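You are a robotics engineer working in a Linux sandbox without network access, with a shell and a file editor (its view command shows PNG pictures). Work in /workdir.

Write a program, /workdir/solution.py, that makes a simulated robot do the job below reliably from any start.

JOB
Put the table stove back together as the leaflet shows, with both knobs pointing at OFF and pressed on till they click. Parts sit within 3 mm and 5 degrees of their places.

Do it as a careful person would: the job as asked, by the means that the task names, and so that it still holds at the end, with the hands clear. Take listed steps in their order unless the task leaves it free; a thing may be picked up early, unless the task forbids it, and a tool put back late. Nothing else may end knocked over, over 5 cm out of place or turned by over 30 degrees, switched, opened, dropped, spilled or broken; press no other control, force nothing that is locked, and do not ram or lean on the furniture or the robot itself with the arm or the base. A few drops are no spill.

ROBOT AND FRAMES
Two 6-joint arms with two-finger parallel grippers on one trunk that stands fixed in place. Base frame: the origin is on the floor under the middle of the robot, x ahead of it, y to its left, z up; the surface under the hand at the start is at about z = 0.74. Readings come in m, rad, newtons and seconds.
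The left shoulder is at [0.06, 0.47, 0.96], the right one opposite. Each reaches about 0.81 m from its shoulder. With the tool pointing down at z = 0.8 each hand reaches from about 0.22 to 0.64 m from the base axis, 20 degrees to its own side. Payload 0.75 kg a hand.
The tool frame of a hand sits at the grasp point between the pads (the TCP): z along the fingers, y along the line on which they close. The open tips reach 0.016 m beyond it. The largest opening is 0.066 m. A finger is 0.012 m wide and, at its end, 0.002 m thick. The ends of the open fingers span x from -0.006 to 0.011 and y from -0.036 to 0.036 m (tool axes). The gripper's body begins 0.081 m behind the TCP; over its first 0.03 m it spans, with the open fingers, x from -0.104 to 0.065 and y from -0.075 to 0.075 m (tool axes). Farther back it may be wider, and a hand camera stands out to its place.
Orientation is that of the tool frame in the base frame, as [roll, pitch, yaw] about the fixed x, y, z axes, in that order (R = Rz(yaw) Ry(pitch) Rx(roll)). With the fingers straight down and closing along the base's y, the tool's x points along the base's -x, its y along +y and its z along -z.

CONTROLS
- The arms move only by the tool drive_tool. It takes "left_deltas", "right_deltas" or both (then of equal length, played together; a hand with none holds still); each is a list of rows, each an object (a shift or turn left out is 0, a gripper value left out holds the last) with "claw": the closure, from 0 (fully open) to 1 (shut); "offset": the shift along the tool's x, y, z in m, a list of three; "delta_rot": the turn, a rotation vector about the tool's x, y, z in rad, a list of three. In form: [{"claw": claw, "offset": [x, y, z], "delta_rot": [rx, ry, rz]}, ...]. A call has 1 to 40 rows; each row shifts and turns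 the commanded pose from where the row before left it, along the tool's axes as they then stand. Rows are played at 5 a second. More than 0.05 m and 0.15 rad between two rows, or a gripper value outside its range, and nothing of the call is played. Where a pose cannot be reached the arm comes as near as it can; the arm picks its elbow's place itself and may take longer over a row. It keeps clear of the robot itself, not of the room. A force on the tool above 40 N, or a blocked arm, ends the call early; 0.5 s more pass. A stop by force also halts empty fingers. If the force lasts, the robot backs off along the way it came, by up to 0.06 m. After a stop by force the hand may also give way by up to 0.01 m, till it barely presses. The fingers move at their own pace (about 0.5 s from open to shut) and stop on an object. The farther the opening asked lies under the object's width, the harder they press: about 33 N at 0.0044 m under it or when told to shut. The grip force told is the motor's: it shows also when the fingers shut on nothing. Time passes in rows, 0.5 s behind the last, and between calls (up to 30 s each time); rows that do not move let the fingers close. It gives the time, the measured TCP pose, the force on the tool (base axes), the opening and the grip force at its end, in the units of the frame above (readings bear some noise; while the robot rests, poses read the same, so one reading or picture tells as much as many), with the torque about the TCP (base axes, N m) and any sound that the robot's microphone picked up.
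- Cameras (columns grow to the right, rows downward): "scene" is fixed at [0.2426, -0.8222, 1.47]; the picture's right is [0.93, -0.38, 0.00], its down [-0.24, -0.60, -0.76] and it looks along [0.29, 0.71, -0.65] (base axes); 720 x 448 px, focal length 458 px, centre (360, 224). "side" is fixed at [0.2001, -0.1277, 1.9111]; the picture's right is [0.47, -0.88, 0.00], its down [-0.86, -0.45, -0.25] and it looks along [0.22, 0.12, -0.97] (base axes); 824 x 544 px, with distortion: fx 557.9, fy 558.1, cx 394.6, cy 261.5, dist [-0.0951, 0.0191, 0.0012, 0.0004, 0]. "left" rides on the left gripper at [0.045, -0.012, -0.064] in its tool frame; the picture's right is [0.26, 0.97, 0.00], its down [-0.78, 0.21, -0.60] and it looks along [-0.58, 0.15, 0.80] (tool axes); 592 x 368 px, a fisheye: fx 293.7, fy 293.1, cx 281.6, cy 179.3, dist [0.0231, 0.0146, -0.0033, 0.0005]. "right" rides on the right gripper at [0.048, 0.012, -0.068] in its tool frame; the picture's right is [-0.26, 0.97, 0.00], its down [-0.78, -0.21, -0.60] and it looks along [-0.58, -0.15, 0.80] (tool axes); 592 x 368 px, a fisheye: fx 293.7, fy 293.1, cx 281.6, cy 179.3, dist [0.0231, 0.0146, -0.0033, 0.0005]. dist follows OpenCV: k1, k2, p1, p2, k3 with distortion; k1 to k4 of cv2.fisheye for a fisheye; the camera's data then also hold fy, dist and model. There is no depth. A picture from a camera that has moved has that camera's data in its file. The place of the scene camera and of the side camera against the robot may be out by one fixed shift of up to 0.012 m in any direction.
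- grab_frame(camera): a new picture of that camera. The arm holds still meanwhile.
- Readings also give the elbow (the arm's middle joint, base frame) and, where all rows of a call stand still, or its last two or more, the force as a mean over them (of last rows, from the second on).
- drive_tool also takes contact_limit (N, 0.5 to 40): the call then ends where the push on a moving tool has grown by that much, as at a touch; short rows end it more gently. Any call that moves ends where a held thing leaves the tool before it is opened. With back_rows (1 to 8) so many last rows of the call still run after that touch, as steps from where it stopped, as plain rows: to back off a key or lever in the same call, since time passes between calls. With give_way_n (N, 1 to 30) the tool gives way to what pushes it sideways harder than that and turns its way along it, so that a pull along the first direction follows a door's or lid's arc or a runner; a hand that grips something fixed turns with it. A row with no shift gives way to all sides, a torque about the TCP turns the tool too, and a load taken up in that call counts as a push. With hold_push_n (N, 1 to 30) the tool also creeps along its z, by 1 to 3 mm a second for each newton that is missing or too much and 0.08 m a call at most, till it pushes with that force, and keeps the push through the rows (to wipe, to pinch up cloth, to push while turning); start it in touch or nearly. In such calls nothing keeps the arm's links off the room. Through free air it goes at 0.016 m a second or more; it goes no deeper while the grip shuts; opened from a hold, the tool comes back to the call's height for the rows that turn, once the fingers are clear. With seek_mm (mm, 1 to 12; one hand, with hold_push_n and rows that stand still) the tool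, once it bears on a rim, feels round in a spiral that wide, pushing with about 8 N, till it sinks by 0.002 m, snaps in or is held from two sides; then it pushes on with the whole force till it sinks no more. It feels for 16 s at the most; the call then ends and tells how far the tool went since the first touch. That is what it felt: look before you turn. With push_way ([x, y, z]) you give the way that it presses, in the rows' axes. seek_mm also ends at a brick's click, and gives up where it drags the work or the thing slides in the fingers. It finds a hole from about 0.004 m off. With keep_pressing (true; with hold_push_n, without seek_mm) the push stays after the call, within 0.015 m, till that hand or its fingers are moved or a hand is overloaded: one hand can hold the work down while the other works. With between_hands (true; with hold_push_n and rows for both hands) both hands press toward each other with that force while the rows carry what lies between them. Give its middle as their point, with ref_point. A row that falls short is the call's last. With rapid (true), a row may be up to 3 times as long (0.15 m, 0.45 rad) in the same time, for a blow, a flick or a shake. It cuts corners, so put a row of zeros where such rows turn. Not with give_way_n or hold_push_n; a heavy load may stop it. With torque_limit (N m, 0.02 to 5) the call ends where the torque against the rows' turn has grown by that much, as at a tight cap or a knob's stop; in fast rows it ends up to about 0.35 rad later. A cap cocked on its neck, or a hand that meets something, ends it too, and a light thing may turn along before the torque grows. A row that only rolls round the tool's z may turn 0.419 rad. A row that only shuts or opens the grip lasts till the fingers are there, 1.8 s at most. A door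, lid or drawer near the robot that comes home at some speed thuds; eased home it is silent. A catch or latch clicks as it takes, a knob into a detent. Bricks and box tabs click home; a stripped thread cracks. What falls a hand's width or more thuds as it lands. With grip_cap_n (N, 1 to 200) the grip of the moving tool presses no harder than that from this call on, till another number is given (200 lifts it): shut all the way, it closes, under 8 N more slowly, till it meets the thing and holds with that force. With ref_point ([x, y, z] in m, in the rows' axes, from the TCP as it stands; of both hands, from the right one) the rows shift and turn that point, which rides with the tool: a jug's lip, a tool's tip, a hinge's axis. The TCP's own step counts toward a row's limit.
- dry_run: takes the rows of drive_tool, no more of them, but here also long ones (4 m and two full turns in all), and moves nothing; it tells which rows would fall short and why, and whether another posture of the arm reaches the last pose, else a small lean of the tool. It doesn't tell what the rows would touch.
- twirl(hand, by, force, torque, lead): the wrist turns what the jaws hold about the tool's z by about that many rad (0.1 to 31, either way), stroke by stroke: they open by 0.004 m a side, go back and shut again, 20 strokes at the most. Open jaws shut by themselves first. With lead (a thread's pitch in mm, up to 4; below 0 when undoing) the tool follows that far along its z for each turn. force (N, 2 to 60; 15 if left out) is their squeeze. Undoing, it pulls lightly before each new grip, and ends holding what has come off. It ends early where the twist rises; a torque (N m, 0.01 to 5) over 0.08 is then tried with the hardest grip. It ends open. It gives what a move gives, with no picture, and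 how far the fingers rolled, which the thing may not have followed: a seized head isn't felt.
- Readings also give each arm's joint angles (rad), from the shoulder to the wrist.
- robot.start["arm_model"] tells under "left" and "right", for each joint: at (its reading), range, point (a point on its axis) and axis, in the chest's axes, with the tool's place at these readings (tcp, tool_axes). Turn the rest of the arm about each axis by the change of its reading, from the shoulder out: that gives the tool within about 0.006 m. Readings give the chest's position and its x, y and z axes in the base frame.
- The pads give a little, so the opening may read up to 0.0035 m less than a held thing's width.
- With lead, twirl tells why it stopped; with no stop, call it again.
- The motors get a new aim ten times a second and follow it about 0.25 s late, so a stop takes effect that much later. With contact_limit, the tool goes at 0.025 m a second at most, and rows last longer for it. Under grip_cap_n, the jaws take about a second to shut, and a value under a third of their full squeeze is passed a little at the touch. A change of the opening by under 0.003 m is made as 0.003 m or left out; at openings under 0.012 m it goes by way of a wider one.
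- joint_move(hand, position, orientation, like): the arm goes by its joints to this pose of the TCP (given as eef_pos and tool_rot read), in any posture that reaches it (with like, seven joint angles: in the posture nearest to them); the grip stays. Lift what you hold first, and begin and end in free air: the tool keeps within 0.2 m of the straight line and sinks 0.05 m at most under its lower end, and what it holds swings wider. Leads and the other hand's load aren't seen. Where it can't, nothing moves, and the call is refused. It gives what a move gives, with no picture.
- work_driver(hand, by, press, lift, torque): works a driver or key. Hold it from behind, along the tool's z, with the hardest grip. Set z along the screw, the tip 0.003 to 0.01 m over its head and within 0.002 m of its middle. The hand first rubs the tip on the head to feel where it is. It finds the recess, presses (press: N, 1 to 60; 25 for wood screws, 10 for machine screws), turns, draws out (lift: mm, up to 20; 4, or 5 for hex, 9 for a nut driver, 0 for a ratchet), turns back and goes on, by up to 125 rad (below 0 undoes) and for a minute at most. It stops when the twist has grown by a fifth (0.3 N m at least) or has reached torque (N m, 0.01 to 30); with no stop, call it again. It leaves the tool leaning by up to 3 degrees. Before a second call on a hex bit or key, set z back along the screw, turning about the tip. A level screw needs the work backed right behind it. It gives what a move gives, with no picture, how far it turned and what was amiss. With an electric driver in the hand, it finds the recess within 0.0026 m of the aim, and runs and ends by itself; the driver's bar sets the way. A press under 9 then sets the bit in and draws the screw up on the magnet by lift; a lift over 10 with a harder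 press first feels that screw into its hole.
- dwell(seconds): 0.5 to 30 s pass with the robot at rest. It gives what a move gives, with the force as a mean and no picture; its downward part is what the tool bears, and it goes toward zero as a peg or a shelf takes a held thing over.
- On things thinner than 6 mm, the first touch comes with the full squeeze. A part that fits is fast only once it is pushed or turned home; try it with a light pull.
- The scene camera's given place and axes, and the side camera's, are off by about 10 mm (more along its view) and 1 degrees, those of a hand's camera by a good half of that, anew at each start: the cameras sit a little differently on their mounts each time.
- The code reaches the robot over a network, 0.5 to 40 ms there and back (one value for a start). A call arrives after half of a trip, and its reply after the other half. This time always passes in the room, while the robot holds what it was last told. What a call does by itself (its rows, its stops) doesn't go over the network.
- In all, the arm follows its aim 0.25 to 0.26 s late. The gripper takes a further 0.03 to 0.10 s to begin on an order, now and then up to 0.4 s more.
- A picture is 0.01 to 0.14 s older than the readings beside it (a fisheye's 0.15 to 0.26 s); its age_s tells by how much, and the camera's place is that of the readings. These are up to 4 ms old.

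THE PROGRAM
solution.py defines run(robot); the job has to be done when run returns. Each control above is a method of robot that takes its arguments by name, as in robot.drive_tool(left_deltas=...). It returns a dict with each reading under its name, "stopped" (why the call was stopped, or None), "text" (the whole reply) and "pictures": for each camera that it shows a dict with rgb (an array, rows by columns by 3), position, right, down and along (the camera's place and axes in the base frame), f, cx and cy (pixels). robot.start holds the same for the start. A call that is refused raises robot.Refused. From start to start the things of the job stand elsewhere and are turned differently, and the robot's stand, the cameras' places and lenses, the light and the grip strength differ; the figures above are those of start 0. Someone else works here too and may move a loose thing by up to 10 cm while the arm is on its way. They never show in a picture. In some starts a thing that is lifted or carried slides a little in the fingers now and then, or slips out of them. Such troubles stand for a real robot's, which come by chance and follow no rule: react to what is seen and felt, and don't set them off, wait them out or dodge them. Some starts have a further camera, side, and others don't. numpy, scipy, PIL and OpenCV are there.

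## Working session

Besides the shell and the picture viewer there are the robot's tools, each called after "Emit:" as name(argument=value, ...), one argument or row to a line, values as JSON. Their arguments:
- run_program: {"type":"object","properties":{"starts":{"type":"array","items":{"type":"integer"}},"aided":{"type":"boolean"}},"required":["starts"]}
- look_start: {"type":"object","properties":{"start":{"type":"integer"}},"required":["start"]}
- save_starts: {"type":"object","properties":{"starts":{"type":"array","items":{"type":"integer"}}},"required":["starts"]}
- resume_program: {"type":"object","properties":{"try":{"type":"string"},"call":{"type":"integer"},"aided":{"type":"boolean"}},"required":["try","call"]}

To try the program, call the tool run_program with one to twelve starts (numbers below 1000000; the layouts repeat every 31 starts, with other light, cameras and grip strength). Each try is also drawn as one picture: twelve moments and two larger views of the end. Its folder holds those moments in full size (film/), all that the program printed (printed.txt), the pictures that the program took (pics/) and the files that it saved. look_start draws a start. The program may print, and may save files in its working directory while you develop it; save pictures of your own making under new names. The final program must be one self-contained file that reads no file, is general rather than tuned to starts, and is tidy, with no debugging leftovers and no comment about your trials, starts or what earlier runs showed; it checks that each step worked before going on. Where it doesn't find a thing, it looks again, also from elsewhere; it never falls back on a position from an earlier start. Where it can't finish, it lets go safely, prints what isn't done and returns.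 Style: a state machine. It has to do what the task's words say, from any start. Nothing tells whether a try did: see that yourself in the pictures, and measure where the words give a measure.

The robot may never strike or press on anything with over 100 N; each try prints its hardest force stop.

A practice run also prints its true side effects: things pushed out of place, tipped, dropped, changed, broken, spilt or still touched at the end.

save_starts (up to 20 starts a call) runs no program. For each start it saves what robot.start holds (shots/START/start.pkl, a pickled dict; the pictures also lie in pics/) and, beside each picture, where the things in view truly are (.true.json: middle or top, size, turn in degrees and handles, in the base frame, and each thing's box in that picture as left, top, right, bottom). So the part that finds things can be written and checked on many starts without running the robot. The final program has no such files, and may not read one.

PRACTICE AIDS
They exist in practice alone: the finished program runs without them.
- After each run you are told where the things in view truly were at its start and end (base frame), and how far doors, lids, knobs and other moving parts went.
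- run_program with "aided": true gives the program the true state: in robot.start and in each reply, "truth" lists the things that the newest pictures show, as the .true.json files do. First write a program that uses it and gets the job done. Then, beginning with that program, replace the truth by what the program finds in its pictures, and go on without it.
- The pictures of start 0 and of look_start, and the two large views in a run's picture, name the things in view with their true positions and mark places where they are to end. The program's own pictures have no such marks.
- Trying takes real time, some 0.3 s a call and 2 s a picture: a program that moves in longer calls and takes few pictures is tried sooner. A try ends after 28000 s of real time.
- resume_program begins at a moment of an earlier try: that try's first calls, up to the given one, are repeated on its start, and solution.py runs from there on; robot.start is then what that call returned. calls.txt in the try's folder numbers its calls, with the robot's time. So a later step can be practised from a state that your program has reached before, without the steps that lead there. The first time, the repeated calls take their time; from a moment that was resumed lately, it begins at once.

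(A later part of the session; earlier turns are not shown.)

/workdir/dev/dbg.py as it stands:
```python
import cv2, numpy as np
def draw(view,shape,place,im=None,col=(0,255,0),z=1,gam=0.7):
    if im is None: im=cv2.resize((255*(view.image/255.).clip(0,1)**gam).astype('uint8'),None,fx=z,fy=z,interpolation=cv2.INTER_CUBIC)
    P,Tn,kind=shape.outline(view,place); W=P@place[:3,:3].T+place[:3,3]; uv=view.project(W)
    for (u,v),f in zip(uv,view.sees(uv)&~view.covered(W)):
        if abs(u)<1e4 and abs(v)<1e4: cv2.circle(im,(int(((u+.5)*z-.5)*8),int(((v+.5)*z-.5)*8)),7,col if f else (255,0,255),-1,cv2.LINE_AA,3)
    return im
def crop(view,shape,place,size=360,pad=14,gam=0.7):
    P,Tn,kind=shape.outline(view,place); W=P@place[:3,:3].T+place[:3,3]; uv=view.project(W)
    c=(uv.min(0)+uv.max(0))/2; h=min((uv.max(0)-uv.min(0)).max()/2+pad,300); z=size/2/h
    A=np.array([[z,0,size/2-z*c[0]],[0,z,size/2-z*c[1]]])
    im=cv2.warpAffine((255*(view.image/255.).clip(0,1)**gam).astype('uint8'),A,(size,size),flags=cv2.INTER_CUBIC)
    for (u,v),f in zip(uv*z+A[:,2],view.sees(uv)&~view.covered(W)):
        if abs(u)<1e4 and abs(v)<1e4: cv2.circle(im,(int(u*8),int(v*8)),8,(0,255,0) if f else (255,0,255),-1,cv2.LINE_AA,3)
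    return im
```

```bash
cd /workdir/dev; cat p4_things.py p5_arm.py
```

```text
# ---------------------------------------------------------------------------
# The stove and its parts. The stove's frame lies in the middle of its top,
# x pointing to OFF; a part's frame lies in the middle of its foot.
# ---------------------------------------------------------------------------

TABLE_Z, BOARD_Z, STOVE_Z = 0.740, 0.748, 0.808
WELLS = {'left': (25.2, 122.4), 'right': (25.2, -122.4)}
SPINDLES = {'left': (-96.8, 33.1), 'right': (-96.8, -33.1)}
JET_RADII = {'left': 7.3, 'right': 9.4}


def stove_shape(filled=()):
    """filled names the sides whose well has got its bowl."""
    shape = Shape()
    shape.mark([(-130, -235), (130, -235), (130, 235), (-130, 235)], 0, (14, 24, 14, 24), ANY)
    for side, (x, y) in SPINDLES.items():
        shape.mark([(-78, y - 1.2), (-55.4, y - 1.2), (-55.4, y + 1.2), (-78, y + 1.2)], 0, (5, 1, 5, 1), DARK)
        shape.cylinder(2.7, 0, 15.5, 6, BRASS, centre=(x, y), ends=(1,))
        shape.cylinder(JET_RADII[side], -10, 2.4, 10, BRASS, centre=WELLS[side], ends=(1,))
        if side not in filled:
            shape.circle(66.55, -0.45, 48, 1, DARK, DARK, centre=WELLS[side])
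    return shape


def bowl_shape():
    shape = Shape()
    shape.circle(75, 18.6, 72, 1, ANY, ANY)
    shape.circle(63.1, 18.6, 56, 1, ANY, ANY, wall=-1)
    shape.circle(21, 2, 24, 1, ANY, ANY, wall=-1)
    shape.screens = [(np.zeros(2), 0.075, 0.016, 0.0186), (np.zeros(2), 0.055, 0, 0.016)]
    return shape


def burner_shape(radius):
    shape = Shape()
    shape.cylinder(radius, 30, 41, 40, BRASS, fillet=0.2)
    shape.cylinder(17, 0, 30, 24, ANY, ends=(-1,), fillet=1)
    shape.circle(13.45, 41, 20, 1, ANY, wall=-1)
    shape.paint(BRASS, [((radius + 13.45) / 2, 41, 1), (radius, 35.5, 0), ((radius + 17) / 2, 30, -1)])
    return shape


def cap_shape(radius):
    shape = Shape()
    shape.cylinder(radius, 6.5, 14, 48, DARK, fillet=2)
    shape.paint(DARK, [(radius - 3, 14, 1), (radius - 3, 6.5, -1)])
    return shape


def support_shape():
    shape = Shape()
    for facing, z in ((1, 7.1), (-1, 0)):
        shape.circle(87, z, 56, facing, DARK)
        shape.circle(82.1, z, 56, facing, DARK, wall=-1)
    corners = [(37.4, 31.8), (80.9, 26), (80.9, 9), (86.8, 9), (86.8, 34), (83, 38), (37.4, 37)]
    for k in range(4):
        shape.plate(corners, (6, 3, 0, 4, 0, 7, 1), 4.7, k * math.pi / 2, DARK)
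    return shape


def knob_shape():
    shape = Shape()
    shape.cylinder(17, 0, 18, 36, DARK, fillet=1.5)
    shape.mark([(2.4, -1.5), (14.6, -1.5), (14.6, 1.5), (2.4, 1.5)], 29, (6, 2, 6, 2), LIGHT)
    shape.paint(DARK, [(12, 18, 1), (17, 9, 0)])
    return shape


PAD = np.array([4.5, 0, 12]) * MM
ALL_TURNS = np.array([pose(axes=rot_z(k * DEG)) for k in range(0, 360, 10)])


def tool_axes(heading, lean=0.0, roll=0.0):
    """Fingers down, leaning toward the heading, with the camera under the leaning hand."""
    return rot_z(heading) @ rot_y(-lean) @ rot_x(roll) @ np.diag([-1.0, 1.0, -1.0])


def grasp_at(point, heading, lean, roll=0.0):
    """The tool's pose with its pads at the point."""
    axes = tool_axes(heading, lean, roll)
    return pose(np.array(point) * MM - axes @ PAD, axes)


def leaning_grasps(most, point_at, headings=(0,)):
    """Grasps (the tool as the part is taken, carried and set down, and a cost) that lean more and more."""
    grasps = []
    for heading, lean in itertools.product(headings, np.arange(0, most + 1, 5) * DEG):
        grasp = grasp_at(point_at(lean), heading, lean)
        grasps.append((grasp, grasp, grasp, 0.3 * lean + 0.6 * lean ** 2))
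    return grasps


def bowl_grasps():
    """One finger deep inside the wall and one under the flange: the bowl hangs between three points."""
    grasps = []
    for side, take, give in itertools.product((1, -1), (25, 30), (30, 35, 40)):
        stages = ((-60 - 0.04 * take, 9.1 + 0.1 * take, take), (-59.7, 13.4, 52.5), (-61, 13.5, give))
        tools = [grasp_at((0, y, z), (1 - side) * math.pi / 2, 0, side * roll * DEG) for y, z, roll in stages]
        grasps.append((*tools, 0.02 * (take - 25) + 0.02 * abs(give - 35)))
    return grasps


class Kind:
    """What is known of a kind of part (sizes in mm).

    profile: the radii and heights of its hull. tilts: the ways in which it rests, in degrees.
    repeat: the turn about its axis that leaves it the same, 0 where it is round.
    widths: the openings at which it is held. opening: the opening with which the hand goes over it.
    mouth, seat: the heights of its foot over the stove where it first meets it and where it is home."""

    def __init__(self, name, shape, profile, tilts, repeat, grasps, widths, opening, mouth, seat):
        self.name, self.family, self.shape, self.profile = name, name.split()[-1], shape, np.array(profile) * MM
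        self.radius, self.height = self.profile.max(0)
        self.hull = np.array([rot_z(k * math.pi / 6) @ [r, 0, z] for r, z in self.profile for k in range(12)])
        self.middle = self.height / 2 * UP
        self.tilts, self.repeat = np.array(tilts) * DEG, repeat * DEG
        self.turns = ALL_TURNS[::repeat // 10 or 1]
        self.takes, self.holds, self.gives, self.costs = (np.array(column) for column in zip(*grasps))
        self.widths, self.opening = np.array(widths) * MM, opening * MM
        self.mouth, self.seat = mouth * MM, seat * MM

    def resting(self, spot, axes):
        """The part's frame when it rests so turned, its middle over a spot on a level face."""
        place = pose(spot - axes @ self.middle * [1, 1, 0], axes)
        return shifted(place, -(self.hull @ axes[2]).min() * UP)

    def postures(self, spot):
        """The part resting over a spot in all the ways that it can."""
        yaws = np.arange(0, self.repeat, 15 * DEG) if self.repeat else [0]
        return [self.resting(spot, rot_z(way) @ rot_y(tilt) @ rot_z(yaw)) for tilt in self.tilts
                for way in np.arange(0, 360, 20 if tilt else 360) * DEG for yaw in (yaws[::6] if tilt else yaws)]


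def burner_kind(size, radius):
    lying = math.atan2(30, radius - 17) / DEG
    return Kind(size + ' burner', burner_shape(radius), [(17, 0), (radius, 30), (radius, 41)],
                (0, 16, lying - 14, lying), 0, leaning_grasps(90, lambda lean: (0, 0, 35.5)),
                (2 * radius - 4, 2 * radius + 1.5), 66, 2.5, -23)


def cap_kind(size, radius):
    return Kind(size + ' cap', cap_shape(radius), [(12, 0), (radius, 6.5), (radius, 14)],
                (0, math.atan2(6.5, radius - 11) / DEG), 0,
                leaning_grasps(65, lambda lean: (0, 0, 7 + 4 * math.cos(lean) + 5 * math.sin(lean))),
                (2 * radius - 4, 2 * radius + 1.5), 66, 17.8, 11)


BOWL = Kind('drip bowl', bowl_shape(), [(45, 0), (75, 16.6), (75, 18.6)], (0,), 0, bowl_grasps(), (0.6, 15), 22, 10, -16.6)
BURNERS = {'left': burner_kind('small', 23), 'right': burner_kind('large', 29)}
CAPS = {'left': cap_kind('small', 23), 'right': cap_kind('large', 29)}
SUPPORT = Kind('pan support', support_shape(), [(87, 0), (87, 38)], (0,), 90,
               leaning_grasps(60, lambda lean: (-48, 0, 33)), (2.5, 7), 26, 8, 0)
KNOB = Kind('knob', knob_shape(), [(17, 0), (17, 29)], (0,), 360,
            leaning_grasps(45, lambda lean: (0, 0, 19.5 + 4 * math.cos(lean) + 5 * math.sin(lean)), (0, math.pi)),
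            (6, 11), 26, 16, 1.5)


class Part:
    """A part, the side on which it belongs, and its place in the room (None while that is unknown)."""

    def __init__(self, kind, side):
        self.kind, self.side = kind, side
        self.place, self.score, self.last_seen, self.mistakes = None, 0, None, []
        self.seated, self.clicked, self.tries = False, False, 0

    def __str__(self):
        return f'{self.side} {self.kind.name}'

    def start(self):
        """The part's frame for a grasp: level if it is nearly so, and, if it is round, with a level y axis."""
        axes = self.place[:3, :3]
        if self.kind.radius < 0.04 and tilt_of(self.place) < 7 * DEG:
            axes = levelled(self.place)[:3, :3]
        if not self.kind.repeat:
            tilted = tilt_of(pose(axes=axes)) > 7 * DEG
            axes = swing(UP, axes[:, 2]) @ rot_z(math.atan2(axes[1, 2], axes[0, 2]) if tilted else 0)
        top = self.kind.height * UP
        return pose(apply(self.place, top) - axes @ top, axes)

    def seat(self, stove):
        x, y = (SPINDLES if self.kind is KNOB else WELLS)[self.side]
        return stove @ pose((x * MM, y * MM, self.kind.seat), rot_z(45 * DEG if self.kind is SUPPORT else 0))

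    def sits(self, stove, slack=0.0045):
        """Whether the part, as last seen, is in its seat."""
        if self.place is None:
            return False
        seen = inverse(self.seat(stove)) @ self.place
        off = apply(seen, self.kind.height * UP) - self.kind.height * UP
        turned = abs(wrap(yaw_of(seen), self.kind.repeat)) if self.kind.repeat else 0
        return (norm(off[:2]) < slack and abs(off[2]) < 0.0048 and turned < 4.5 * DEG
                and tilt_of(seen) < (2.5 if self.kind.radius > 0.04 else 8) * DEG)


def parts_in_order():
    steps = ({'left': BOWL, 'right': BOWL}, BURNERS, CAPS, {'left': SUPPORT, 'right': SUPPORT}, {'left': KNOB, 'right': KNOB})
    return [Part(kind, side) for step in steps for side, kind in step.items()]


# ---------------------------------------------------------------------------
# The arms
# ---------------------------------------------------------------------------

SHOULDERS = {'left': np.array([0.06, 0.47, 0.96]), 'right': np.array([0.06, -0.47, 0.96])}
UPPER_ARM, FOREARM, HAND = np.array([0.06, 0.0, 0.3]), 0.3, 0.1997
FULL_OPENING = 0.066
JOINT_LOW = np.array([-2.9, -1.7, 0.3, -2.9, 0.12, -2.9])
JOINT_HIGH = np.array([2.9, 1.21, 2.7, 2.9, 2.1, 2.9])
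# Friction: the idle way of a joint's command when it reverses, and the least jump that the joint makes.
JOINT_PLAY = np.array([9, 21, 9, 1, 0, 6]) * 0.001
JOINT_JUMP = np.array([2.5, 4, 6, 7, 7, 9]) * 0.001
# Joint zeros, shift and tilt of the arm's foot, shift and turn of the hand: how far each may be out.
ERROR_SIZES = np.array([0.025, 0.02, 0.02, 0.05, 0.04, 0.05] + [0.006] * 3 + [0.007] * 2 + [0.001] * 3 + [0.003] * 3)


def forward(joints):
    """The tool's pose, from the shoulder."""
    upper = rot_z(joints[0]) @ rot_y(joints[1])
    lower = upper @ rot_y(joints[2])
    axes = lower @ rot_z(joints[3]) @ rot_y(joints[4]) @ rot_z(joints[5])
    return pose(upper @ UPPER_ARM + FOREARM * lower[:, 2] + HAND * axes[:, 2], axes)


def backward(frames):
    """The joint angles for tool poses, from the shoulder. Out of reach, the elbow is straight."""
    axes = frames[..., :3, :3]
    x, y, z = np.moveaxis(frames[..., :3, 3] - HAND * axes[..., 2], -1, 0)
    upper, crook = norm(UPPER_ARM), math.atan2(UPPER_ARM[0], UPPER_ARM[2])
    bend = np.arccos(np.clip((x * x + y * y + z * z - upper ** 2 - FOREARM ** 2) / (2 * upper * FOREARM), -1, 1))
    rise = np.arctan2(np.hypot(x, y), z) - np.arctan2(FOREARM * np.sin(bend), upper + FOREARM * np.cos(bend))
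    turn, pitch = np.arctan2(y, x), rise + bend
    along = np.stack([np.cos(turn) * np.sin(pitch), np.sin(turn) * np.sin(pitch), np.cos(pitch)], -1)
    across = np.stack([-np.sin(turn), np.cos(turn), 0 * turn], -1)
    wrist = np.stack([np.cross(across, along), across, along], -2) @ axes
    return np.stack([turn, rise - crook, bend + crook, np.arctan2(wrist[..., 1, 2], wrist[..., 0, 2]),
                     np.arccos(np.clip(wrist[..., 2, 2], -1, 1)), np.arctan2(wrist[..., 2, 1], -wrist[..., 2, 0])], -1)


class Arm:
    """One arm. Its readings are corrected by the fitted errors, and its commands lead by the joints' friction."""

    def __init__(self, robot, name):
        self.robot, self.name, self.sounds = robot, name, ''
        self.set_errors(np.zeros(len(ERROR_SIZES)))
        self.read(robot.start)
        self.command = self.joints.copy()
        self.ways = np.zeros(6)
        self.home = pose([0.3, SHOULDERS[name][1], 1.03], tool_axes(0))
        camera = View(robot.start['pictures'][name], self.opening).camera
        self.told_mount = self.mount = inverse(forward(self.joints)) @ shifted(camera, -SHOULDERS[name])

    def set_errors(self, errors):
        self.errors = errors
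        self.foot = pose(SHOULDERS[self.name] + errors[6:9], rot([*errors[9:11], 0]))
        self.hand = nudged(np.eye(4), errors[11:])

    def tool_at(self, joints):
        return self.foot @ forward(joints + self.errors[:6]) @ self.hand

    def joints_for(self, tools):
        return backward(inverse(self.foot) @ tools @ inverse(self.hand)) - self.errors[:6]

    def freedom(self, tools):
        """How far the joints stay from their limits, from a straight elbow and from a straight wrist."""
        joints = self.joints_for(tools)
        return np.minimum(joints - JOINT_LOW - np.maximum(-self.errors[:6], 0), JOINT_HIGH - joints).min(-1)

    @property
    def tool(self):
        return self.tool_at(self.joints)

    def read(self, reply):
        axes = Rotation.from_euler('xyz', reply[self.name + '_tool_rot']).as_matrix()
        self.joints = backward(pose(np.array(reply[self.name + '_eef_pos']) - SHOULDERS[self.name], axes))
        self.opening = reply[self.name + '_grip_width']
        self.squeeze = reply[self.name + '_gripper_force']
        self.force = np.array(reply[self.name + '_contact_force'])
        self.reply, self.sounds = reply, self.sounds + str(reply.get('heard') or '')

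    def drive(self, rows, **options):
        self.read(self.robot.drive_tool(**{self.name + '_deltas': rows}, **options))
        if self.reply['stopped']:
            self.command, self.ways = self.joints.copy(), np.zeros(6)
        return not self.reply['stopped']

    def follow(self, path, **options):
        """Passes through the joint angles of the path, one a row. Tells whether the arm went unhindered."""
        expected, rows = self.joints.copy(), []
        for joints in path:
            moves = abs(joints - expected) > 0.6 * JOINT_JUMP
            ways = np.where(moves, np.sign(joints - expected), self.ways)
            command = self.command + moves * (joints - expected) + (ways - self.ways) * JOINT_PLAY / 2
            command = np.clip(command, JOINT_LOW - 0.07, JOINT_HIGH + 0.01)
            step = difference(forward(self.command), forward(command))
            pieces = int(max(norm(step[:3]) / 0.049, norm(step[3:]) / 0.149)) + 1
            rows += [{'offset': (rot(-step[3:] * k / pieces) @ step[:3] / pieces).tolist(),
                      'delta_rot': (step[3:] / pieces).tolist()} for k in range(pieces)]
            self.command, self.ways, expected = command, ways, np.where(moves, joints, expected)
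        rows.append({'offset': [0, 0, 0]})
        return all(self.drive(rows[first:first + 40], **options) for first in range(0, len(rows), 40))

    def sweep(self, joints, **options):
        """Goes to the joint angles by the joints, with a soft start and a soft end."""
        start = self.joints
        tools = [forward(start + share * (joints - start)) for share in np.linspace(0, 1, 9)]
        steps = np.array([difference(a, b) for a, b in zip(tools, tools[1:])])
        count = 2 + int(8 * max(np.linalg.norm(steps[:, :3], axis=1).max() / 0.028,
                                np.linalg.norm(steps[:, 3:], axis=1).max() / 0.09, abs(joints - start).max() / 0.8))
        shares = (1 - np.cos(np.linspace(0, math.pi, count + 1)[1:])) / 2
        return self.follow(start + shares[:, None] * (joints - start), **options)

    def glide(self, target, pace=0.012, **options):
        """Goes to the pose in a straight line."""
        start = self.tool
        step = difference(start, target)
        count = 1 + int(max(norm(step[:3]), norm(step[3:]) * 0.2) / pace)
        tools = np.array([blend(start, target, (k + 1) / count) for k in range(count)])
        return self.freedom(tools).min() > -0.07 and self.follow(self.joints_for(tools), **options)

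    def miss(self, target, point, joints):
        """How far a point of the tool lies from its target, and how far the tool is turned from it."""
        tool = self.tool_at(joints)
        return np.concatenate([apply(target, point) - apply(tool, point), rotvec(target[:3, :3] @ tool[:3, :3].T)])

    def settle(self, target, point, slack, tries=10):
        """Corrects the pose in free air, by the joints whose jumps suit best, till it is within the slack."""
        for _ in range(tries):
            miss = self.miss(target, point, self.joints) / slack
            if norm(miss) < 1:
                return True
            gains = np.stack([miss - self.miss(target, point, self.joints + 1e-4 * e) / slack for e in np.eye(6)], 1) / 1e-4
            scatter = ((gains * JOINT_JUMP * 0.4) ** 2).sum(0)
            best, choice = miss @ miss, None
            for used in np.array(list(itertools.product((0, 1), repeat=6))[1:], bool):
                turns = np.zeros(6)
                turns[used] = np.linalg.solve(gains[:, used].T @ gains[:, used] + 100 * np.eye(used.sum()), gains[:, used].T @ miss)
                turns = np.sign(turns) * np.clip(abs(turns), JOINT_JUMP, 0.05)
                left = norm(miss - gains @ turns) ** 2 + scatter[used].sum()
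                if left < best:
                    best, choice = left, turns
            if choice is None or not self.follow(self.joints + np.array([[0.6], [1]]) * choice):
                break
        return norm(self.miss(target, point, self.joints) / slack) < 2

    def seek(self, force):
        """Presses straight down, feeling round for the hole."""
        down = -self.tool[2, :3]
        self.drive([{'offset': [0, 0, 0]}] * 3, hold_push_n=force, seek_mm=4, push_way=down.tolist())
        self.command, self.ways = self.joints.copy(), np.zeros(6)

    def grip(self, opening, **options):
        return self.drive([{'claw': min(max(1 - opening / FULL_OPENING, 0.0), 1.0)}], **options)

    def look(self):
        """A picture of the hand's camera, taken at rest."""
        self.read(self.robot.dwell(seconds=0.5))
        return self.view_of(self.robot.grab_frame(camera=self.name))

    def view_of(self, reply):
        view = View(reply['pictures'][self.name], self.opening)
        view.joints = backward(shifted(view.camera, -SHOULDERS[self.name]) @ inverse(self.told_mount))
        self.place_camera(view)
        return view

    def place_camera(self, view):
        view.camera = self.tool_at(view.joints) @ self.mount
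        view.mask_fingers(self.mount)

    def find_mount(self, views):
        """Fits the camera's place on the hand to the fingers in the views."""
        for view in views:
            view.camera, view.clear = np.eye(4), view.field
        told = inverse(self.told_mount)
        places = grid(told, span(0.012, 0.0015), span(0.012, 0.0015), span(0.02, 0.002))
        scores = sum(view.scan(Fingers.outline(view, told), places, 2) for view in views[:3])
        fits = [fit(views, Fingers, place, 0.006, 0.007, (6, 4, 3, 2, 2), told) for place in peaks(places, scores, 4, 0.003)]
        best = max(fits, key=lambda found: found.met, default=Fit(told))
        self.mount = inverse(best.place)
        for view in views:
            self.place_camera(view)
        return best.quality > 0.6
```

```bash
cd /workdir/dev; cat p6_room.py p7_find.py hooks.py; cat show.py t_lib.py
```

```text
# ---------------------------------------------------------------------------
# The room: what stands where, and ways for the hands that keep clear of it
# ---------------------------------------------------------------------------

BODY_POINTS = np.array([(x, y, z) for z in (-81, -111) for x in np.linspace(-104, 65, 8) for y in np.linspace(-75, 75, 7)
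                        if z == -81 or abs(y) == 75 or x in (-104, 65)]
                       + [(x, y, z) for x, z in ((38, -72), (58, -57)) for y in (-25, 0, 25)]
                       + [(45 * math.cos(k), 45 * math.sin(k), z) for z in (-155, -200) for k in range(6)]) * MM
GAZE_START, GAZE = np.array([0.0475, 0, -0.0675]), unit(np.array([-0.5, 0, 0.87]))
BACK = pose([0, 0, -0.022])
STANDS = [(-0.1, 0.19), (-0.1, 0.125), (-0.1, -0.125), (-0.1, -0.19)]


def finger_points(opening):
    depths = np.array([16, 10, 3, -5, -14, -24, -36, -50, -64]) * MM
    return np.concatenate([finger_corners(opening, side, depths).reshape(-1, 3) for side in (1, -1)])


def hand_points(opening):
    return np.vstack([BODY_POINTS, finger_points(opening)])


def carried(tools, points):
    """The points as each of the tool poses carries them."""
    return points @ tools[..., :3, :3].swapaxes(-1, -2) + tools[..., None, :3, 3]


def distance_to(frame, points, low, high, radius=None):
    """How far the points are from a box, or from a cylinder between two heights; below 0 inside it."""
    local = apply(inverse(frame), points)
    if radius is None:
        beyond = np.maximum(np.array(low) - local, local - np.array(high))
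    else:
        beyond = np.stack([np.hypot(local[..., 0], local[..., 1]) - radius,
                           np.maximum(low - local[..., 2], local[..., 2] - high)], -1)
    return np.linalg.norm(np.maximum(beyond, 0), axis=-1) + np.minimum(beyond.max(-1), 0)


def shortage(value, wanted, least):
    """A cost: 0 from the wanted value on, 1 at the least that will do, and very high below that."""
    share = np.maximum(wanted - value, 0) / (wanted - least)
    return share ** 2 + 100 * np.maximum(share - 1, 0)


class Plan:
    """The arm for a part, its tool in the part's frame, and that frame where it is taken and where it goes."""

    def __init__(self, cost, arm, kind, grasp, start, goal, final):
        self.cost, self.arm = cost, arm
        self.take, self.hold, self.give = kind.takes[grasp], kind.holds[grasp], kind.gives[grasp]
        self.start, self.goal, self.final = start, goal, final
        self.mouth = STOVE_Z + (kind.mouth if final else 0)


class Room:
    def __init__(self):
        self.stove, self.stove_known = pose([0.58, 0, STOVE_Z]), False
        self.parts = parts_in_order()

    def gaps(self, points, ignored=None):
        """How far sets of points stay from the stove, its leaflet, the robot's deck and the parts."""
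        gaps = [distance_to(self.stove, points, (-0.131, -0.236, -0.1), (0.131, 0.236, 0)),
                distance_to(self.stove, points, (0.16, -0.23, -0.1), (0.5, 0.23, 0.2)),
                distance_to(pose(), points, (-1, -1, 0), (0.18, 1, 0.835))]
        gaps += [distance_to(part.place, points, 0, part.kind.height, part.kind.radius)
                 for part in self.parts if part.place is not None and part is not ignored]
        return np.min([gap.min(-1) for gap in gaps], 0)

    def clearance(self, points, ignored=None):
        """The same with the boards, and with what may lie on the table beyond them."""
        beyond = abs(apply(inverse(self.stove), points)[..., 1]) - 0.52
        floor = BOARD_Z + np.clip(beyond, 0, 0.045)
        return np.minimum(self.gaps(points, ignored), (points[..., 2] - floor).min(-1))

    def gaze(self, arm, aim, heading, lean, distance):
        """A safe pose near the wished one from which the hand's camera looks at the aim."""
        wishes = np.array(list(itertools.product(span(60 * DEG, 15 * DEG), np.arange(-10, 61, 5) * DEG, (0, 0.03, 0.07))))
        tools = np.array([pose(aim, tool_axes(heading + h, l)) @ pose(-GAZE_START - (distance + d) * GAZE) for h, l, d in wishes])
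        costs = (abs(wishes - [0, lean, 0]) @ [1, 2, 5] + 3 * shortage(arm.freedom(tools), 0.25, 0.03)
                 + 3 * shortage(self.clearance(carried(tools, hand_points(FULL_OPENING))), 0.045, 0.025))
        return tools[costs.argmin()] if costs.min() < 8 else None

    def route(self, arm, target, load):
        """The joint angles to pass on the lowest way to the target that keeps hand and load clear."""
        points = np.vstack([hand_points(arm.opening), load])
        ends = np.array([arm.tool, target])
        wanted = min(0.02, self.clearance(carried(ends, points)).min() - 0.003)
        best, most = None, -math.inf
        for height, middle in itertools.product((0, 0.86, 0.89, 0.92, 0.96, 1.0, 1.05), ([], [arm.home])):
            raised = [shifted(end, max(height - end[2, 3], 0) * UP) for end in ends]
            stops = np.clip(arm.joints_for(np.array([raised[0], *middle, raised[1], target])), JOINT_LOW, JOINT_HIGH)
            tools = [arm.tool_at(a + share * (b - a)) for a, b in zip([arm.joints, *stops], stops)
                     for share in np.linspace(0, 1, 2 + int(abs(b - a).max() / 0.04))]
            room = self.clearance(carried(np.array(tools), points)).min() - (0.01 if middle and height < 1.05 else 0)
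            if room > most:
                best, most = stops, room
            if room >= wanted:
                break
        return best if most > min(wanted, 0.002) else None

    def hand_cost(self, arm, tools, part):
        """How awkward the tool poses are for the arm, and how near its body comes to things."""
        joints = arm.joints_for(tools)
        return (shortage(arm.freedom(tools), 0.4, 0.0) + shortage(arm.freedom(tools @ BACK), 0.3, 0.0)
                + 0.1 * abs(joints[..., 3]) + 0.04 * abs(joints[..., 5])
                + shortage(self.clearance(carried(tools, BODY_POINTS), part), 0.03, 0.002))

    def take_cost(self, arm, part, starts):
        """The cost of each grasp on the part, for each of the frames by which it may be taken."""
        kind = part.kind
        tools = starts @ kind.takes[:, None]
        fingers = carried(tools, finger_points(kind.opening))
        floor = apply(part.place, kind.hull)[:, 2].min()
        return (self.hand_cost(arm, tools, part) + shortage(self.gaps(fingers, part), 0.012, -0.002)
                + shortage(fingers[..., 2].min(-1) - floor, 0.002, -0.001) + 2 * starts[:, 2, 1] ** 2)

    def goals(self, part):
        """The frames in which the part may be set down, with their costs: its seat, or a free spot on the stove."""
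        seats = part.seat(self.stove) @ part.kind.turns
        goals = [(seats, 0, True)]
        if part.kind in BURNERS.values():
            goals += [(seats @ pose(rise * UP), 100 * rise, True) for rise in (0.009, 0.017)]
        if tilt_of(part.start()) > 35 * DEG:
            for x, y in STANDS:
                stand = self.stove @ pose([x, y, 0])
                if self.gaps(apply(stand, part.kind.hull) + 0.03 * UP, part) > 0.02 and (y > 0) == (part.side == 'left'):
                    goals.append((stand @ ALL_TURNS, 0.5 + 3 * (0.19 - abs(y)), False))
        return goals

    def plan(self, arms, part, near=None):
        """The best way to take the part and set it down; with near, rather one whose tool lies near that pose."""
        kind, plans = part.kind, []
        starts = part.start() @ kind.turns
        for arm in arms:
            takes = self.take_cost(arm, part, starts) + (0 if arm.name == part.side else 0.3)
            if near is not None:
                takes += 0.3 * np.linalg.norm((starts @ kind.takes[:, None] - near)[..., :3, :3], axis=(2, 3))
            for goals, extra, final in self.goals(part) if takes.min() < 5 else ():
                gives = self.hand_cost(arm, goals @ kind.gives[:, None], part)
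                costs = kind.costs * (1 if final else 0.3) + takes.min(1) + gives.min(1) + extra
                k = costs.argmin()
                plans.append(Plan(costs[k], arm, kind, k, starts[takes[k].argmin()], goals[gives[k].argmin()], final))
        return min((plan for plan in plans if plan.cost < 8), key=lambda plan: plan.cost, default=None)


# ---------------------------------------------------------------------------
# Finding the stove, and the arms' errors from pictures of it
# ---------------------------------------------------------------------------

def search_stove(view, shape, guess, reach, turn):
    """The best fit of the stove within that reach and turn of a guess."""
    step = max(0.005, reach / 30)
    places = grid(guess, span(reach, step), span(reach, step), yaws=span(turn, 2.5 * DEG))
    outline = [column[::2] for column in shape.outline(view, guess)]
    starts = peaks(places, view.scan(outline, places, 4), 5, 0.012)
    fits = [fit([view], shape, place, 0.03, 0.07, (16, 12, 9, 7, 5, 3, 2, 2)) for place in starts]
    return max(fits, key=lambda found: found.met, default=Fit(guess))


def calibrate(arms, sightings, stove):
    """Sets the arms' errors so that all sightings (arm, joints, stove from the camera, its information)
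    agree on one level stove, and gives that stove."""
    size = len(ERROR_SIZES)
    state = np.concatenate([arm.errors for arm in arms] + [stove[:2, 3], [yaw_of(stove)]])
    stiffness = np.concatenate([1 / ERROR_SIZES ** 2 for _ in arms] + [np.zeros(3)])

    def adopt(values):
        for k, arm in enumerate(arms):
            arm.set_errors(values[k * size:(k + 1) * size])
        place = pose([*values[-3:-1], STOVE_Z], rot_z(values[-1]))
        return place, np.array([difference(place, arm.tool_at(joints) @ arm.mount @ seen)
                                for arm, joints, seen, _ in sightings])

    floor = np.diag([0.0004 ** 2] * 3 + [0.001 ** 2] * 3)
    weights = np.array([np.linalg.inv(0.5 * np.linalg.inv(sighting[3] + np.eye(6)) + floor) for sighting in sightings])
    trust = np.ones(len(sightings))
    for _ in range(5):
        misses = adopt(state)[1]
        gains = np.stack([adopt(state + 1e-6 * e)[1] - misses for e in np.eye(len(state))], -1) / 1e-6
        weighted = gains.swapaxes(1, 2) @ weights * trust[:, None, None]
        state = state - np.linalg.solve((weighted @ gains).sum(0) + np.diag(stiffness + 1e-6),
                                        (weighted @ misses[..., None]).sum(0)[:, 0] + stiffness * state)
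        stove, misses = adopt(state)
        squares = np.einsum('ni,nij,nj->n', misses, weights, misses)
        trust = 1 / (1 + squares / 40)
    return stove


# ---------------------------------------------------------------------------
# Finding the parts
# ---------------------------------------------------------------------------

def likely_places(views, shape, guesses, reach, step, rises=(0,)):
    """Places round the guesses, with their quick scores in the views."""
    places, scores = [], []
    for guess in guesses:
        places.append(grid(guess, span(reach, step), span(reach, step), rises))
        scores.append(np.zeros(len(places[-1])))
        for view in views:
            blur = min(max(round(0.6 * step * view.focal[0] / norm(guess[:3, 3] - view.camera[:3, 3])), 1.5), 4)
            outline = shape.outline(view, guess)
            outline = [column[::1 + len(column) // 70] for column in outline]
            scores[-1] += np.maximum(view.scan(outline, places[-1], blur), 0) * view.tint(shape, places[-1])
    return np.concatenate(places), np.concatenate(scores)


def best_fit(views, shape, guesses, reach, step, rises=(0,), shift=0.004, turn=0.08):
    """The best fit of the shape within that reach of one of the guesses."""
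    places, scores = likely_places(views, shape, guesses, reach, step, rises)
    each = len(places) // len(guesses)
    tops = sorted((first + scores[first:first + each].argmax() for first in range(0, len(places), each)),
                  key=lambda k: -scores[k])
    starts = list(places[tops[:3]]) + peaks(places, scores, 3, 2 * step)[1:]
    fits = [fit(views, shape, start, shift, turn, (7, 5, 4, 3, 2, 2)) for start in starts]
    for found in fits:
        found.score *= np.mean([view.tint(shape, found.place[None]) for view in views])
    return max(fits, key=lambda found: found.score)


def ground(stove, point):
    """The spot under a point, on the stove or else between table and board."""
    x, y, _ = apply(inverse(stove), point)
    return np.array([*point[:2], STOVE_Z if abs(x) < 0.13 and abs(y) < 0.235 else (TABLE_Z + BOARD_Z) / 2])


def seeing(views, kind, place):
    """The views that show most of a part at that place, the nearest first."""
    hull = apply(place, kind.hull)
    distances = [norm(view.camera[:3, 3] - place[:3, 3]) for view in views]
    return [views[k] for k in np.argsort(distances)
            if distances[k] < 0.42 and views[k].sees(views[k].project(hull)).mean() > 0.5][:3]


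def sightings(views, kind, stove, centre, reach):
    """The fits of a kind of part within that reach of a centre, wherever the views may show one."""
    tile, found = 0.06, []
    spots = [ground(stove, place[:3, 3]) for place in grid(pose(centre), span(reach, tile), span(reach, tile))]
    spots = [spot for spot in spots if min(norm((spot - shoulder)[:2]) for shoulder in SHOULDERS.values()) < 0.82
             and 0.18 < spot[0] and abs(apply(inverse(stove), spot)[1]) < 0.62]
    for view in views:
        guesses = [pose(spot) for spot in spots if seeing([view], kind, pose(spot))]
        seeds = peaks(*likely_places([view], kind.shape, guesses, tile / 2, 0.004), 3, 1.2 * kind.radius) if guesses else []
        for seed in seeds:
            if all(norm((seed[:3, 3] - other.place[:3, 3])[:2]) > 0.012 or other.score < 0.6 for other in found):
                postures, around = kind.postures(seed[:3, 3]), 0.021 if len(kind.tilts) > 1 else 0.009
                first = best_fit([view], kind.shape, postures, around, 0.003, turn=0.15)
                if first.score > 0.4:
                    found.append(closer_fit(seeing(views, kind, first.place) or [view], kind, stove, first.place))
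    return found


def closer_fit(views, kind, stove, guess):
    """The best fit of a part close to a guess, resting in whichever way."""
    guesses = [guess] + kind.postures(ground(stove, apply(guess, kind.middle)))
    return best_fit(views, kind.shape, guesses, 0.008, 0.002, (-0.003, 0.003), 0.005, 0.12)


def overlap(kind, place, other):
    """Whether a part of that kind at that place would stand where another part stands."""
    if other.place is None or other.seated and kind.family != other.kind.family:
        return False
    apart = norm((apply(place, kind.middle) - apply(other.place, other.kind.middle))[:2])
    if SUPPORT in (kind, other.kind) and min(kind.radius, other.kind.radius) < 0.04:
        return False
    return apart < 0.7 * (kind.radius + other.kind.radius)


import pickle, time
np.set_printoptions(suppress=True, precision=1, linewidth=200)
LOG = dict(lines=[], pics=[], keeps=[]); JOB = []
NAMES = {'small cap': 'small burner cap', 'large cap': 'large burner cap', 'knob': 'stove knob'}
def note(*a, quiet=False):
    t = JOB[0].arms[0].reply['time'] if JOB else 0
    if JOB: t = max(x.reply['time'] for x in JOB[0].arms)
    LOG['lines'].append(f'{t:5.0f} p{len(LOG["pics"])-1} ' + ' '.join(str(x) for x in a))
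def keep(view, kind, place, tag):
    LOG['keeps'].append(dict(pic=view.index, kind=getattr(kind, 'name', 'stove'), place=place, tag=tag, camera=view.camera))
def note_fit(job, part, found, tag):
    c = apply(inverse(job.room.stove) @ found.place, part.kind.middle) * 1000
    o = f'  {tag} {part} s{found.score:.2f} q{found.quality:.2f}/{found.met} at {c} tilt {tilt_of(found.place)/DEG:.0f}'
    if part.place is not None and tag != 'adopt': o += f' moved {(apply(found.place, part.kind.middle) - apply(part.place, part.kind.middle))*1000}'
    note(o); LOG['keeps'].append(dict(pic=len(LOG['pics'])-1, kind=part.kind.name, place=found.place, tag=tag))
def true_of(job, view, kind, near):
    T = LOG['pics'][view.index]['truth']
    if not T: return ''
    st = [t for t in T if t['name'] == 'table stove']
    if st: LOG['true_stove'] = pose([*st[0]['centre'][:2], STOVE_Z], rot_z((st[0]['yaw'] + 90) * DEG))
    if 'true_stove' not in LOG: return ''
    S = LOG['true_stove']; c = apply(inverse(job.room.stove) @ near, kind.middle)
    ts = [t for t in T if t['name'] == NAMES.get(kind.name, kind.name)]
    if not ts: return ' TRUE none'
    t = min(ts, key=lambda t: norm(apply(inverse(S), t['centre']) - c))
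    return f" TRUE {(apply(inverse(S), t['centre']) - c) * 1000} tilt {t['tilt']} yaw {wrap((t['yaw'] + 90) * DEG - yaw_of(S)) / DEG:.0f} z {(t['foot_top_z'][0] - STOVE_Z) * 1000:.0f}"
def note_after(job, view, found):
    k = job.part.kind; g = job.plan.goal; S = inverse(job.room.stove)
    off = (apply(S @ found.place, k.height * UP) - apply(S @ (job.part.seat(job.room.stove) if job.plan.final else g), k.height * UP)) * 1000
    note(f'  after q{found.quality:.2f}/{found.met} {off} tilt {tilt_of(found.place)/DEG:.1f} yaw {yaw_of(S @ found.place)/DEG:.1f}' + true_of(job, view, k, job.part.seat(job.room.stove) if job.plan.final else g))
    keep(view, k, found.place, 'after')
_view_of = Arm.view_of
def view_of(self, reply):
    v = _view_of(self, reply); v.index = len(LOG['pics'])
    p = dict(reply['pictures'][self.name]); p['rgb'] = cv2.imencode('.png', p['rgb'])[1]
    LOG['pics'].append(dict(pic=p, arm=self.name, opening=self.opening, camera=v.camera, mount=self.mount, joints=v.joints, stove=JOB[0].room.stove if JOB else None, truth=reply.get('truth')))
    return v
Arm.view_of = view_of
_read = Arm.read
def read(self, reply):
    _read(self, reply)
    if reply.get('stopped') or reply.get('heard'): note('  !!', self.name, reply.get('stopped'), reply.get('heard'))
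Arm.read = read
def run(robot):
    job = Job(robot); JOB.append(job); t0 = time.process_time()
    try:
        job.run()
    finally:
        LOG['stove'] = job.room.stove; LOG['arms'] = {a.name: (a.errors, a.mount, a.told_mount) for a in job.arms}
        LOG['parts'] = [(str(p), p.place, p.seated, p.tries) for p in job.room.parts]
        open('notes.txt', 'w').write('\n'.join(LOG['lines']) + '\n'); pickle.dump(LOG, open('log.pkl', 'wb'))
        print('tries', [p.tries for p in job.room.parts], f'cpu {time.process_time()-t0:.0f}')
exec(open('/workdir/dev/t_lib.py').read())
ims=[];labels=[]; args=[a for a in sys.argv[1:] if a!='-c']; L=None
for a in args:
    if 'start' in a: L=load(a); continue
    i=int(a); v=getview(L,i); im=None; ks=[k for k in L['keeps'] if k['pic']==i and k['tag']!='adopt']
    if '-c' in sys.argv and ks:
        k=ks[0]; im=crop(v,KINDS[k['kind']].shape,k['place'],400,30)
    else:
        for k,col in zip(ks,[(0,255,0),(0,255,255),(255,0,0)]*5): im=draw(v,KINDS[k['kind']].shape if k['kind']!='stove' else stove_shape(),k['place'],im,col)
    ims.append(im if im is not None else (255*(v.image/255.).clip(0,1)**.7).astype('uint8')); labels.append(f'{i} '+' '.join(k['tag'] for k in ks))
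sheet(ims,'/tmp/a.png',cols=(4 if '-c' in sys.argv else 2 if len(ims)<5 else 3),labels=labels,scale=1 if len(ims)<5 or '-c' in sys.argv else .85)
import sys,pickle,time,os
for f in ('p1_geom','p2_shape','p3_view','p4_things','p5_arm','p6_room','p7_find'): exec(open(f'/workdir/dev/{f}.py').read())
sys.path.insert(0,'/workdir'); sys.path.insert(0,'/workdir/dev'); os.chdir('/workdir')
from summ2 import truth
from sheet import sheet
from dbg import draw,crop
np.set_printoptions(suppress=True,precision=1,linewidth=170)
NAMES={'drip bowl':'drip bowl','small burner':'small burner','large burner':'large burner','small cap':'small burner cap','large cap':'large burner cap','pan support':'pan support','knob':'stove knob'}
def survey(s):
    d=pickle.load(open(f'runs/011_start{s}/survey.pkl','rb')); views=[]
    for n in ('left','right'):
        a=Arm.__new__(Arm); a.name=n; e,a.mount,a.told_mount=d['arms'][n]; a.set_errors(e)
        for p,o in d['raw'][n][6:]: a.opening=o; views.append(a.view_of({'pictures':{n:p}}))
    return views,d['stove']
class FakeArm(Arm):
    def __init__(s,n,e=None):
        s.name=n; s.set_errors(np.zeros(17) if e is None else e); s.home=pose([0.3,SHOULDERS[n][1],1.03],tool_axes(0)); s.joints=s.joints_for(s.home); s.opening=.066
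def true_place(t,kind,way=None):
    yaw=(t['yaw']+90)*DEG; ax=rot_z(yaw)
    if t['tilt']: ax=rot_z(yaw if way is None else way)@rot_y(t['tilt']*DEG)@(rot_z(yaw-way) if way is not None else np.eye(3))
    return pose(np.array(t['centre'])-ax@kind.middle,ax)
def true_room(s,way=None):
    T=truth(s); r=Room(); st=[t for t in T if t['name']=='table stove'][0]; r.stove=pose([*st['centre'][:2],STOVE_Z],rot_z((st['yaw']+90)*DEG))
    for p in r.parts:
        t=max((t for t in T if t['name']==NAMES[p.kind.name]),key=lambda t:t['centre'][1]*(1 if p.side=='left' else -1)); p.place=true_place(t,p.kind,way)
    return r
def lean_of(T): return math.acos(-T[2,2])/DEG
import glob
KINDS={k.name:k for k in (BOWL,*BURNERS.values(),*CAPS.values(),SUPPORT,KNOB)}
def load(run):
    d=f'/workdir/runs/{run}'; return pickle.load(open(d+'/log.pkl','rb'))
def getview(L,i):
    e=L['pics'][i]; p=dict(e['pic']); p['rgb']=cv2.imdecode(p['rgb'],1); v=View(p,e['opening']); v.camera=e['camera']; v.mask_fingers(e['mount']); v.tool=e['camera']@inverse(e['mount']); v.index=i; return v
def true_parts(L,i):
    """(kind, place, tilt) in the program's frame for the things in picture i (tilt direction unknown)"""
    T=L['pics'][i]['truth'] or []; st=[t for e in L['pics'] if e['truth'] for t in e['truth'] if t['name']=='table stove'][0]
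    W=L['stove']@inverse(pose([st['centre'][0]+.0005,st['centre'][1],STOVE_Z],rot_z((st['yaw']+90)*DEG))); inv={v:k for k,v in NAMES.items()}
    return [(KINDS[inv[t['name']]],apply(W,t['centre']),t) for t in T if t['name'] in inv]
```

```bash
cd /workdir/dev; ls ../runs/022_start10; head -40 ../runs/022_start10/notes.txt; awk 'NR>=55 && NR<=100' ../runs/022_start10/calls.txt | cut -c1-220
```

```text
calls.txt
film
film.png
log.pkl
notes.txt
pics
printed.txt
solution.py
    0 p-1 calibrate None
    0 p1   stove left 0.92/144
    0 p1   stove right 0.58/68
   15 p2   stove left 0.95/73
   22 p3   stove left 0.93/171
   28 p4   stove left 0.91/73
   36 p5   stove left 0.91/211
   44 p6   stove left 0.95/165
   59 p7   stove right 0.97/84
   66 p8   stove right 0.94/165
   74 p9   stove right 0.93/127
   84 p10   stove right 0.83/182
   92 p11   stove right 0.94/140
   92 p11 survey None
  145 p21   adopt right large cap s0.89 q0.99/141 at [-141.8 -302.8  -53.5] tilt 0
  145 p21   adopt left drip bowl s0.83 q0.88/220 at [-183.  -435.4  -49.9] tilt 0
  145 p21   adopt left knob s0.80 q0.91/95 at [-195.8   31.   -46. ] tilt 4
  145 p21   adopt left pan support s0.80 q0.87/136 at [  37.2 -365.3  -39.2] tilt 0
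  145 p21   adopt right pan support s0.79 q0.86/156 at [ 79.8 473.  -42.4] tilt 5
  145 p21   adopt right drip bowl s0.79 q0.82/264 at [-135.6  388.4  -48.8] tilt 1
  145 p21   adopt right knob s0.75 q0.85/94 at [-195.3  -31.6  -46.5] tilt 2
  145 p21   adopt left small cap s0.71 q0.79/103 at [-231.4  120.6  -51.8] tilt 2
  145 p21   adopt right large burner s0.69 q0.74/151 at [-208.1 -201.4  -38.9] tilt 1
  145 p21   adopt left small burner s0.61 q0.66/123 at [-232.6  235.4  -45.8] tilt 1
  145 p21 choose None
  145 p21 approach left drip bowl
  145 p21   plan left cost 0.81 lean 25>40 final True
  181 p22   pre left drip bowl s0.75 q0.87/81 at [-133.5  390.3  -50.2] tilt 1 moved [ 2.   1.9 -1.4]
  181 p22   plan left cost 0.82 lean 26>40 final True
  181 p22 take left drip bowl
  186 p22   closed 11.6 28 [ 0.9 -0.3 -0.5]
  191 p23   load w 5.2 q0.59/44 [ 3.2 -3.2  2.6  3.6  3.4]  TRUE [ 5.5 -2.5 -1.8] tilt 27 yaw 0 z -34
  191 p23 carry left drip bowl
  201 p24   load w 5.2 q0.64/49 [  1.3  -0.1  -2.7 -20.3  13.4]  TRUE [-0.1 -2.3 -1.7] tilt 14 yaw -84 z -3
  201 p24   stove q0.87/34 [1.7 0.3 1.4]
  201 p24 lay_bowl left drip bowl
  210 p24   end miss [ 1.8 -1.7  1.7] w 6.3 far [ 0.7 -0.7  0. ]
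  212 p24 withdraw left drip bowl
  218 p25   stove q0.49/72 [-0.6  1.  -0.8]
  218 p25   after q0.90/113 [-10.2   7.9   1.4] tilt 0.9 yaw -130.0 TRUE [ 2.  -1.3 -0.7] tilt 0 yaw -86 z -17
55 95.2 s drive_tool
56 96.1 s drive_tool
57 97.2 s dwell
58 97.2 s grab_frame
59 99.8 s drive_tool
60 100.7 s drive_tool
61 101.8 s dwell
62 101.8 s grab_frame
63 104.4 s drive_tool
64 105.3 s drive_tool
65 106.3 s dwell
66 106.4 s grab_frame
67 108.4 s drive_tool
68 109.3 s drive_tool
69 110.3 s dwell
70 110.4 s grab_frame
71 113.0 s drive_tool
72 113.9 s drive_tool
73 114.9 s dwell
74 115.0 s grab_frame
75 118.4 s drive_tool
76 119.3 s drive_tool
77 125.0 s drive_tool
78 126.0 s drive_tool
79 127.0 s dwell
80 127.0 s grab_frame
81 129.6 s drive_tool
82 130.6 s drive_tool
83 131.6 s dwell
84 131.6 s grab_frame
85 134.0 s drive_tool
86 135.0 s drive_tool
87 136.0 s dwell
88 136.0 s grab_frame
89 138.0 s drive_tool
90 139.0 s drive_tool
91 140.0 s dwell
92 140.0 s grab_frame
93 142.6 s drive_tool
94 143.6 s drive_tool
95 144.6 s dwell
96 144.6 s grab_frame
97 175.9 s drive_tool
98 179.3 s drive_tool
99 180.2 s drive_tool
100 181.2 s dwell
```

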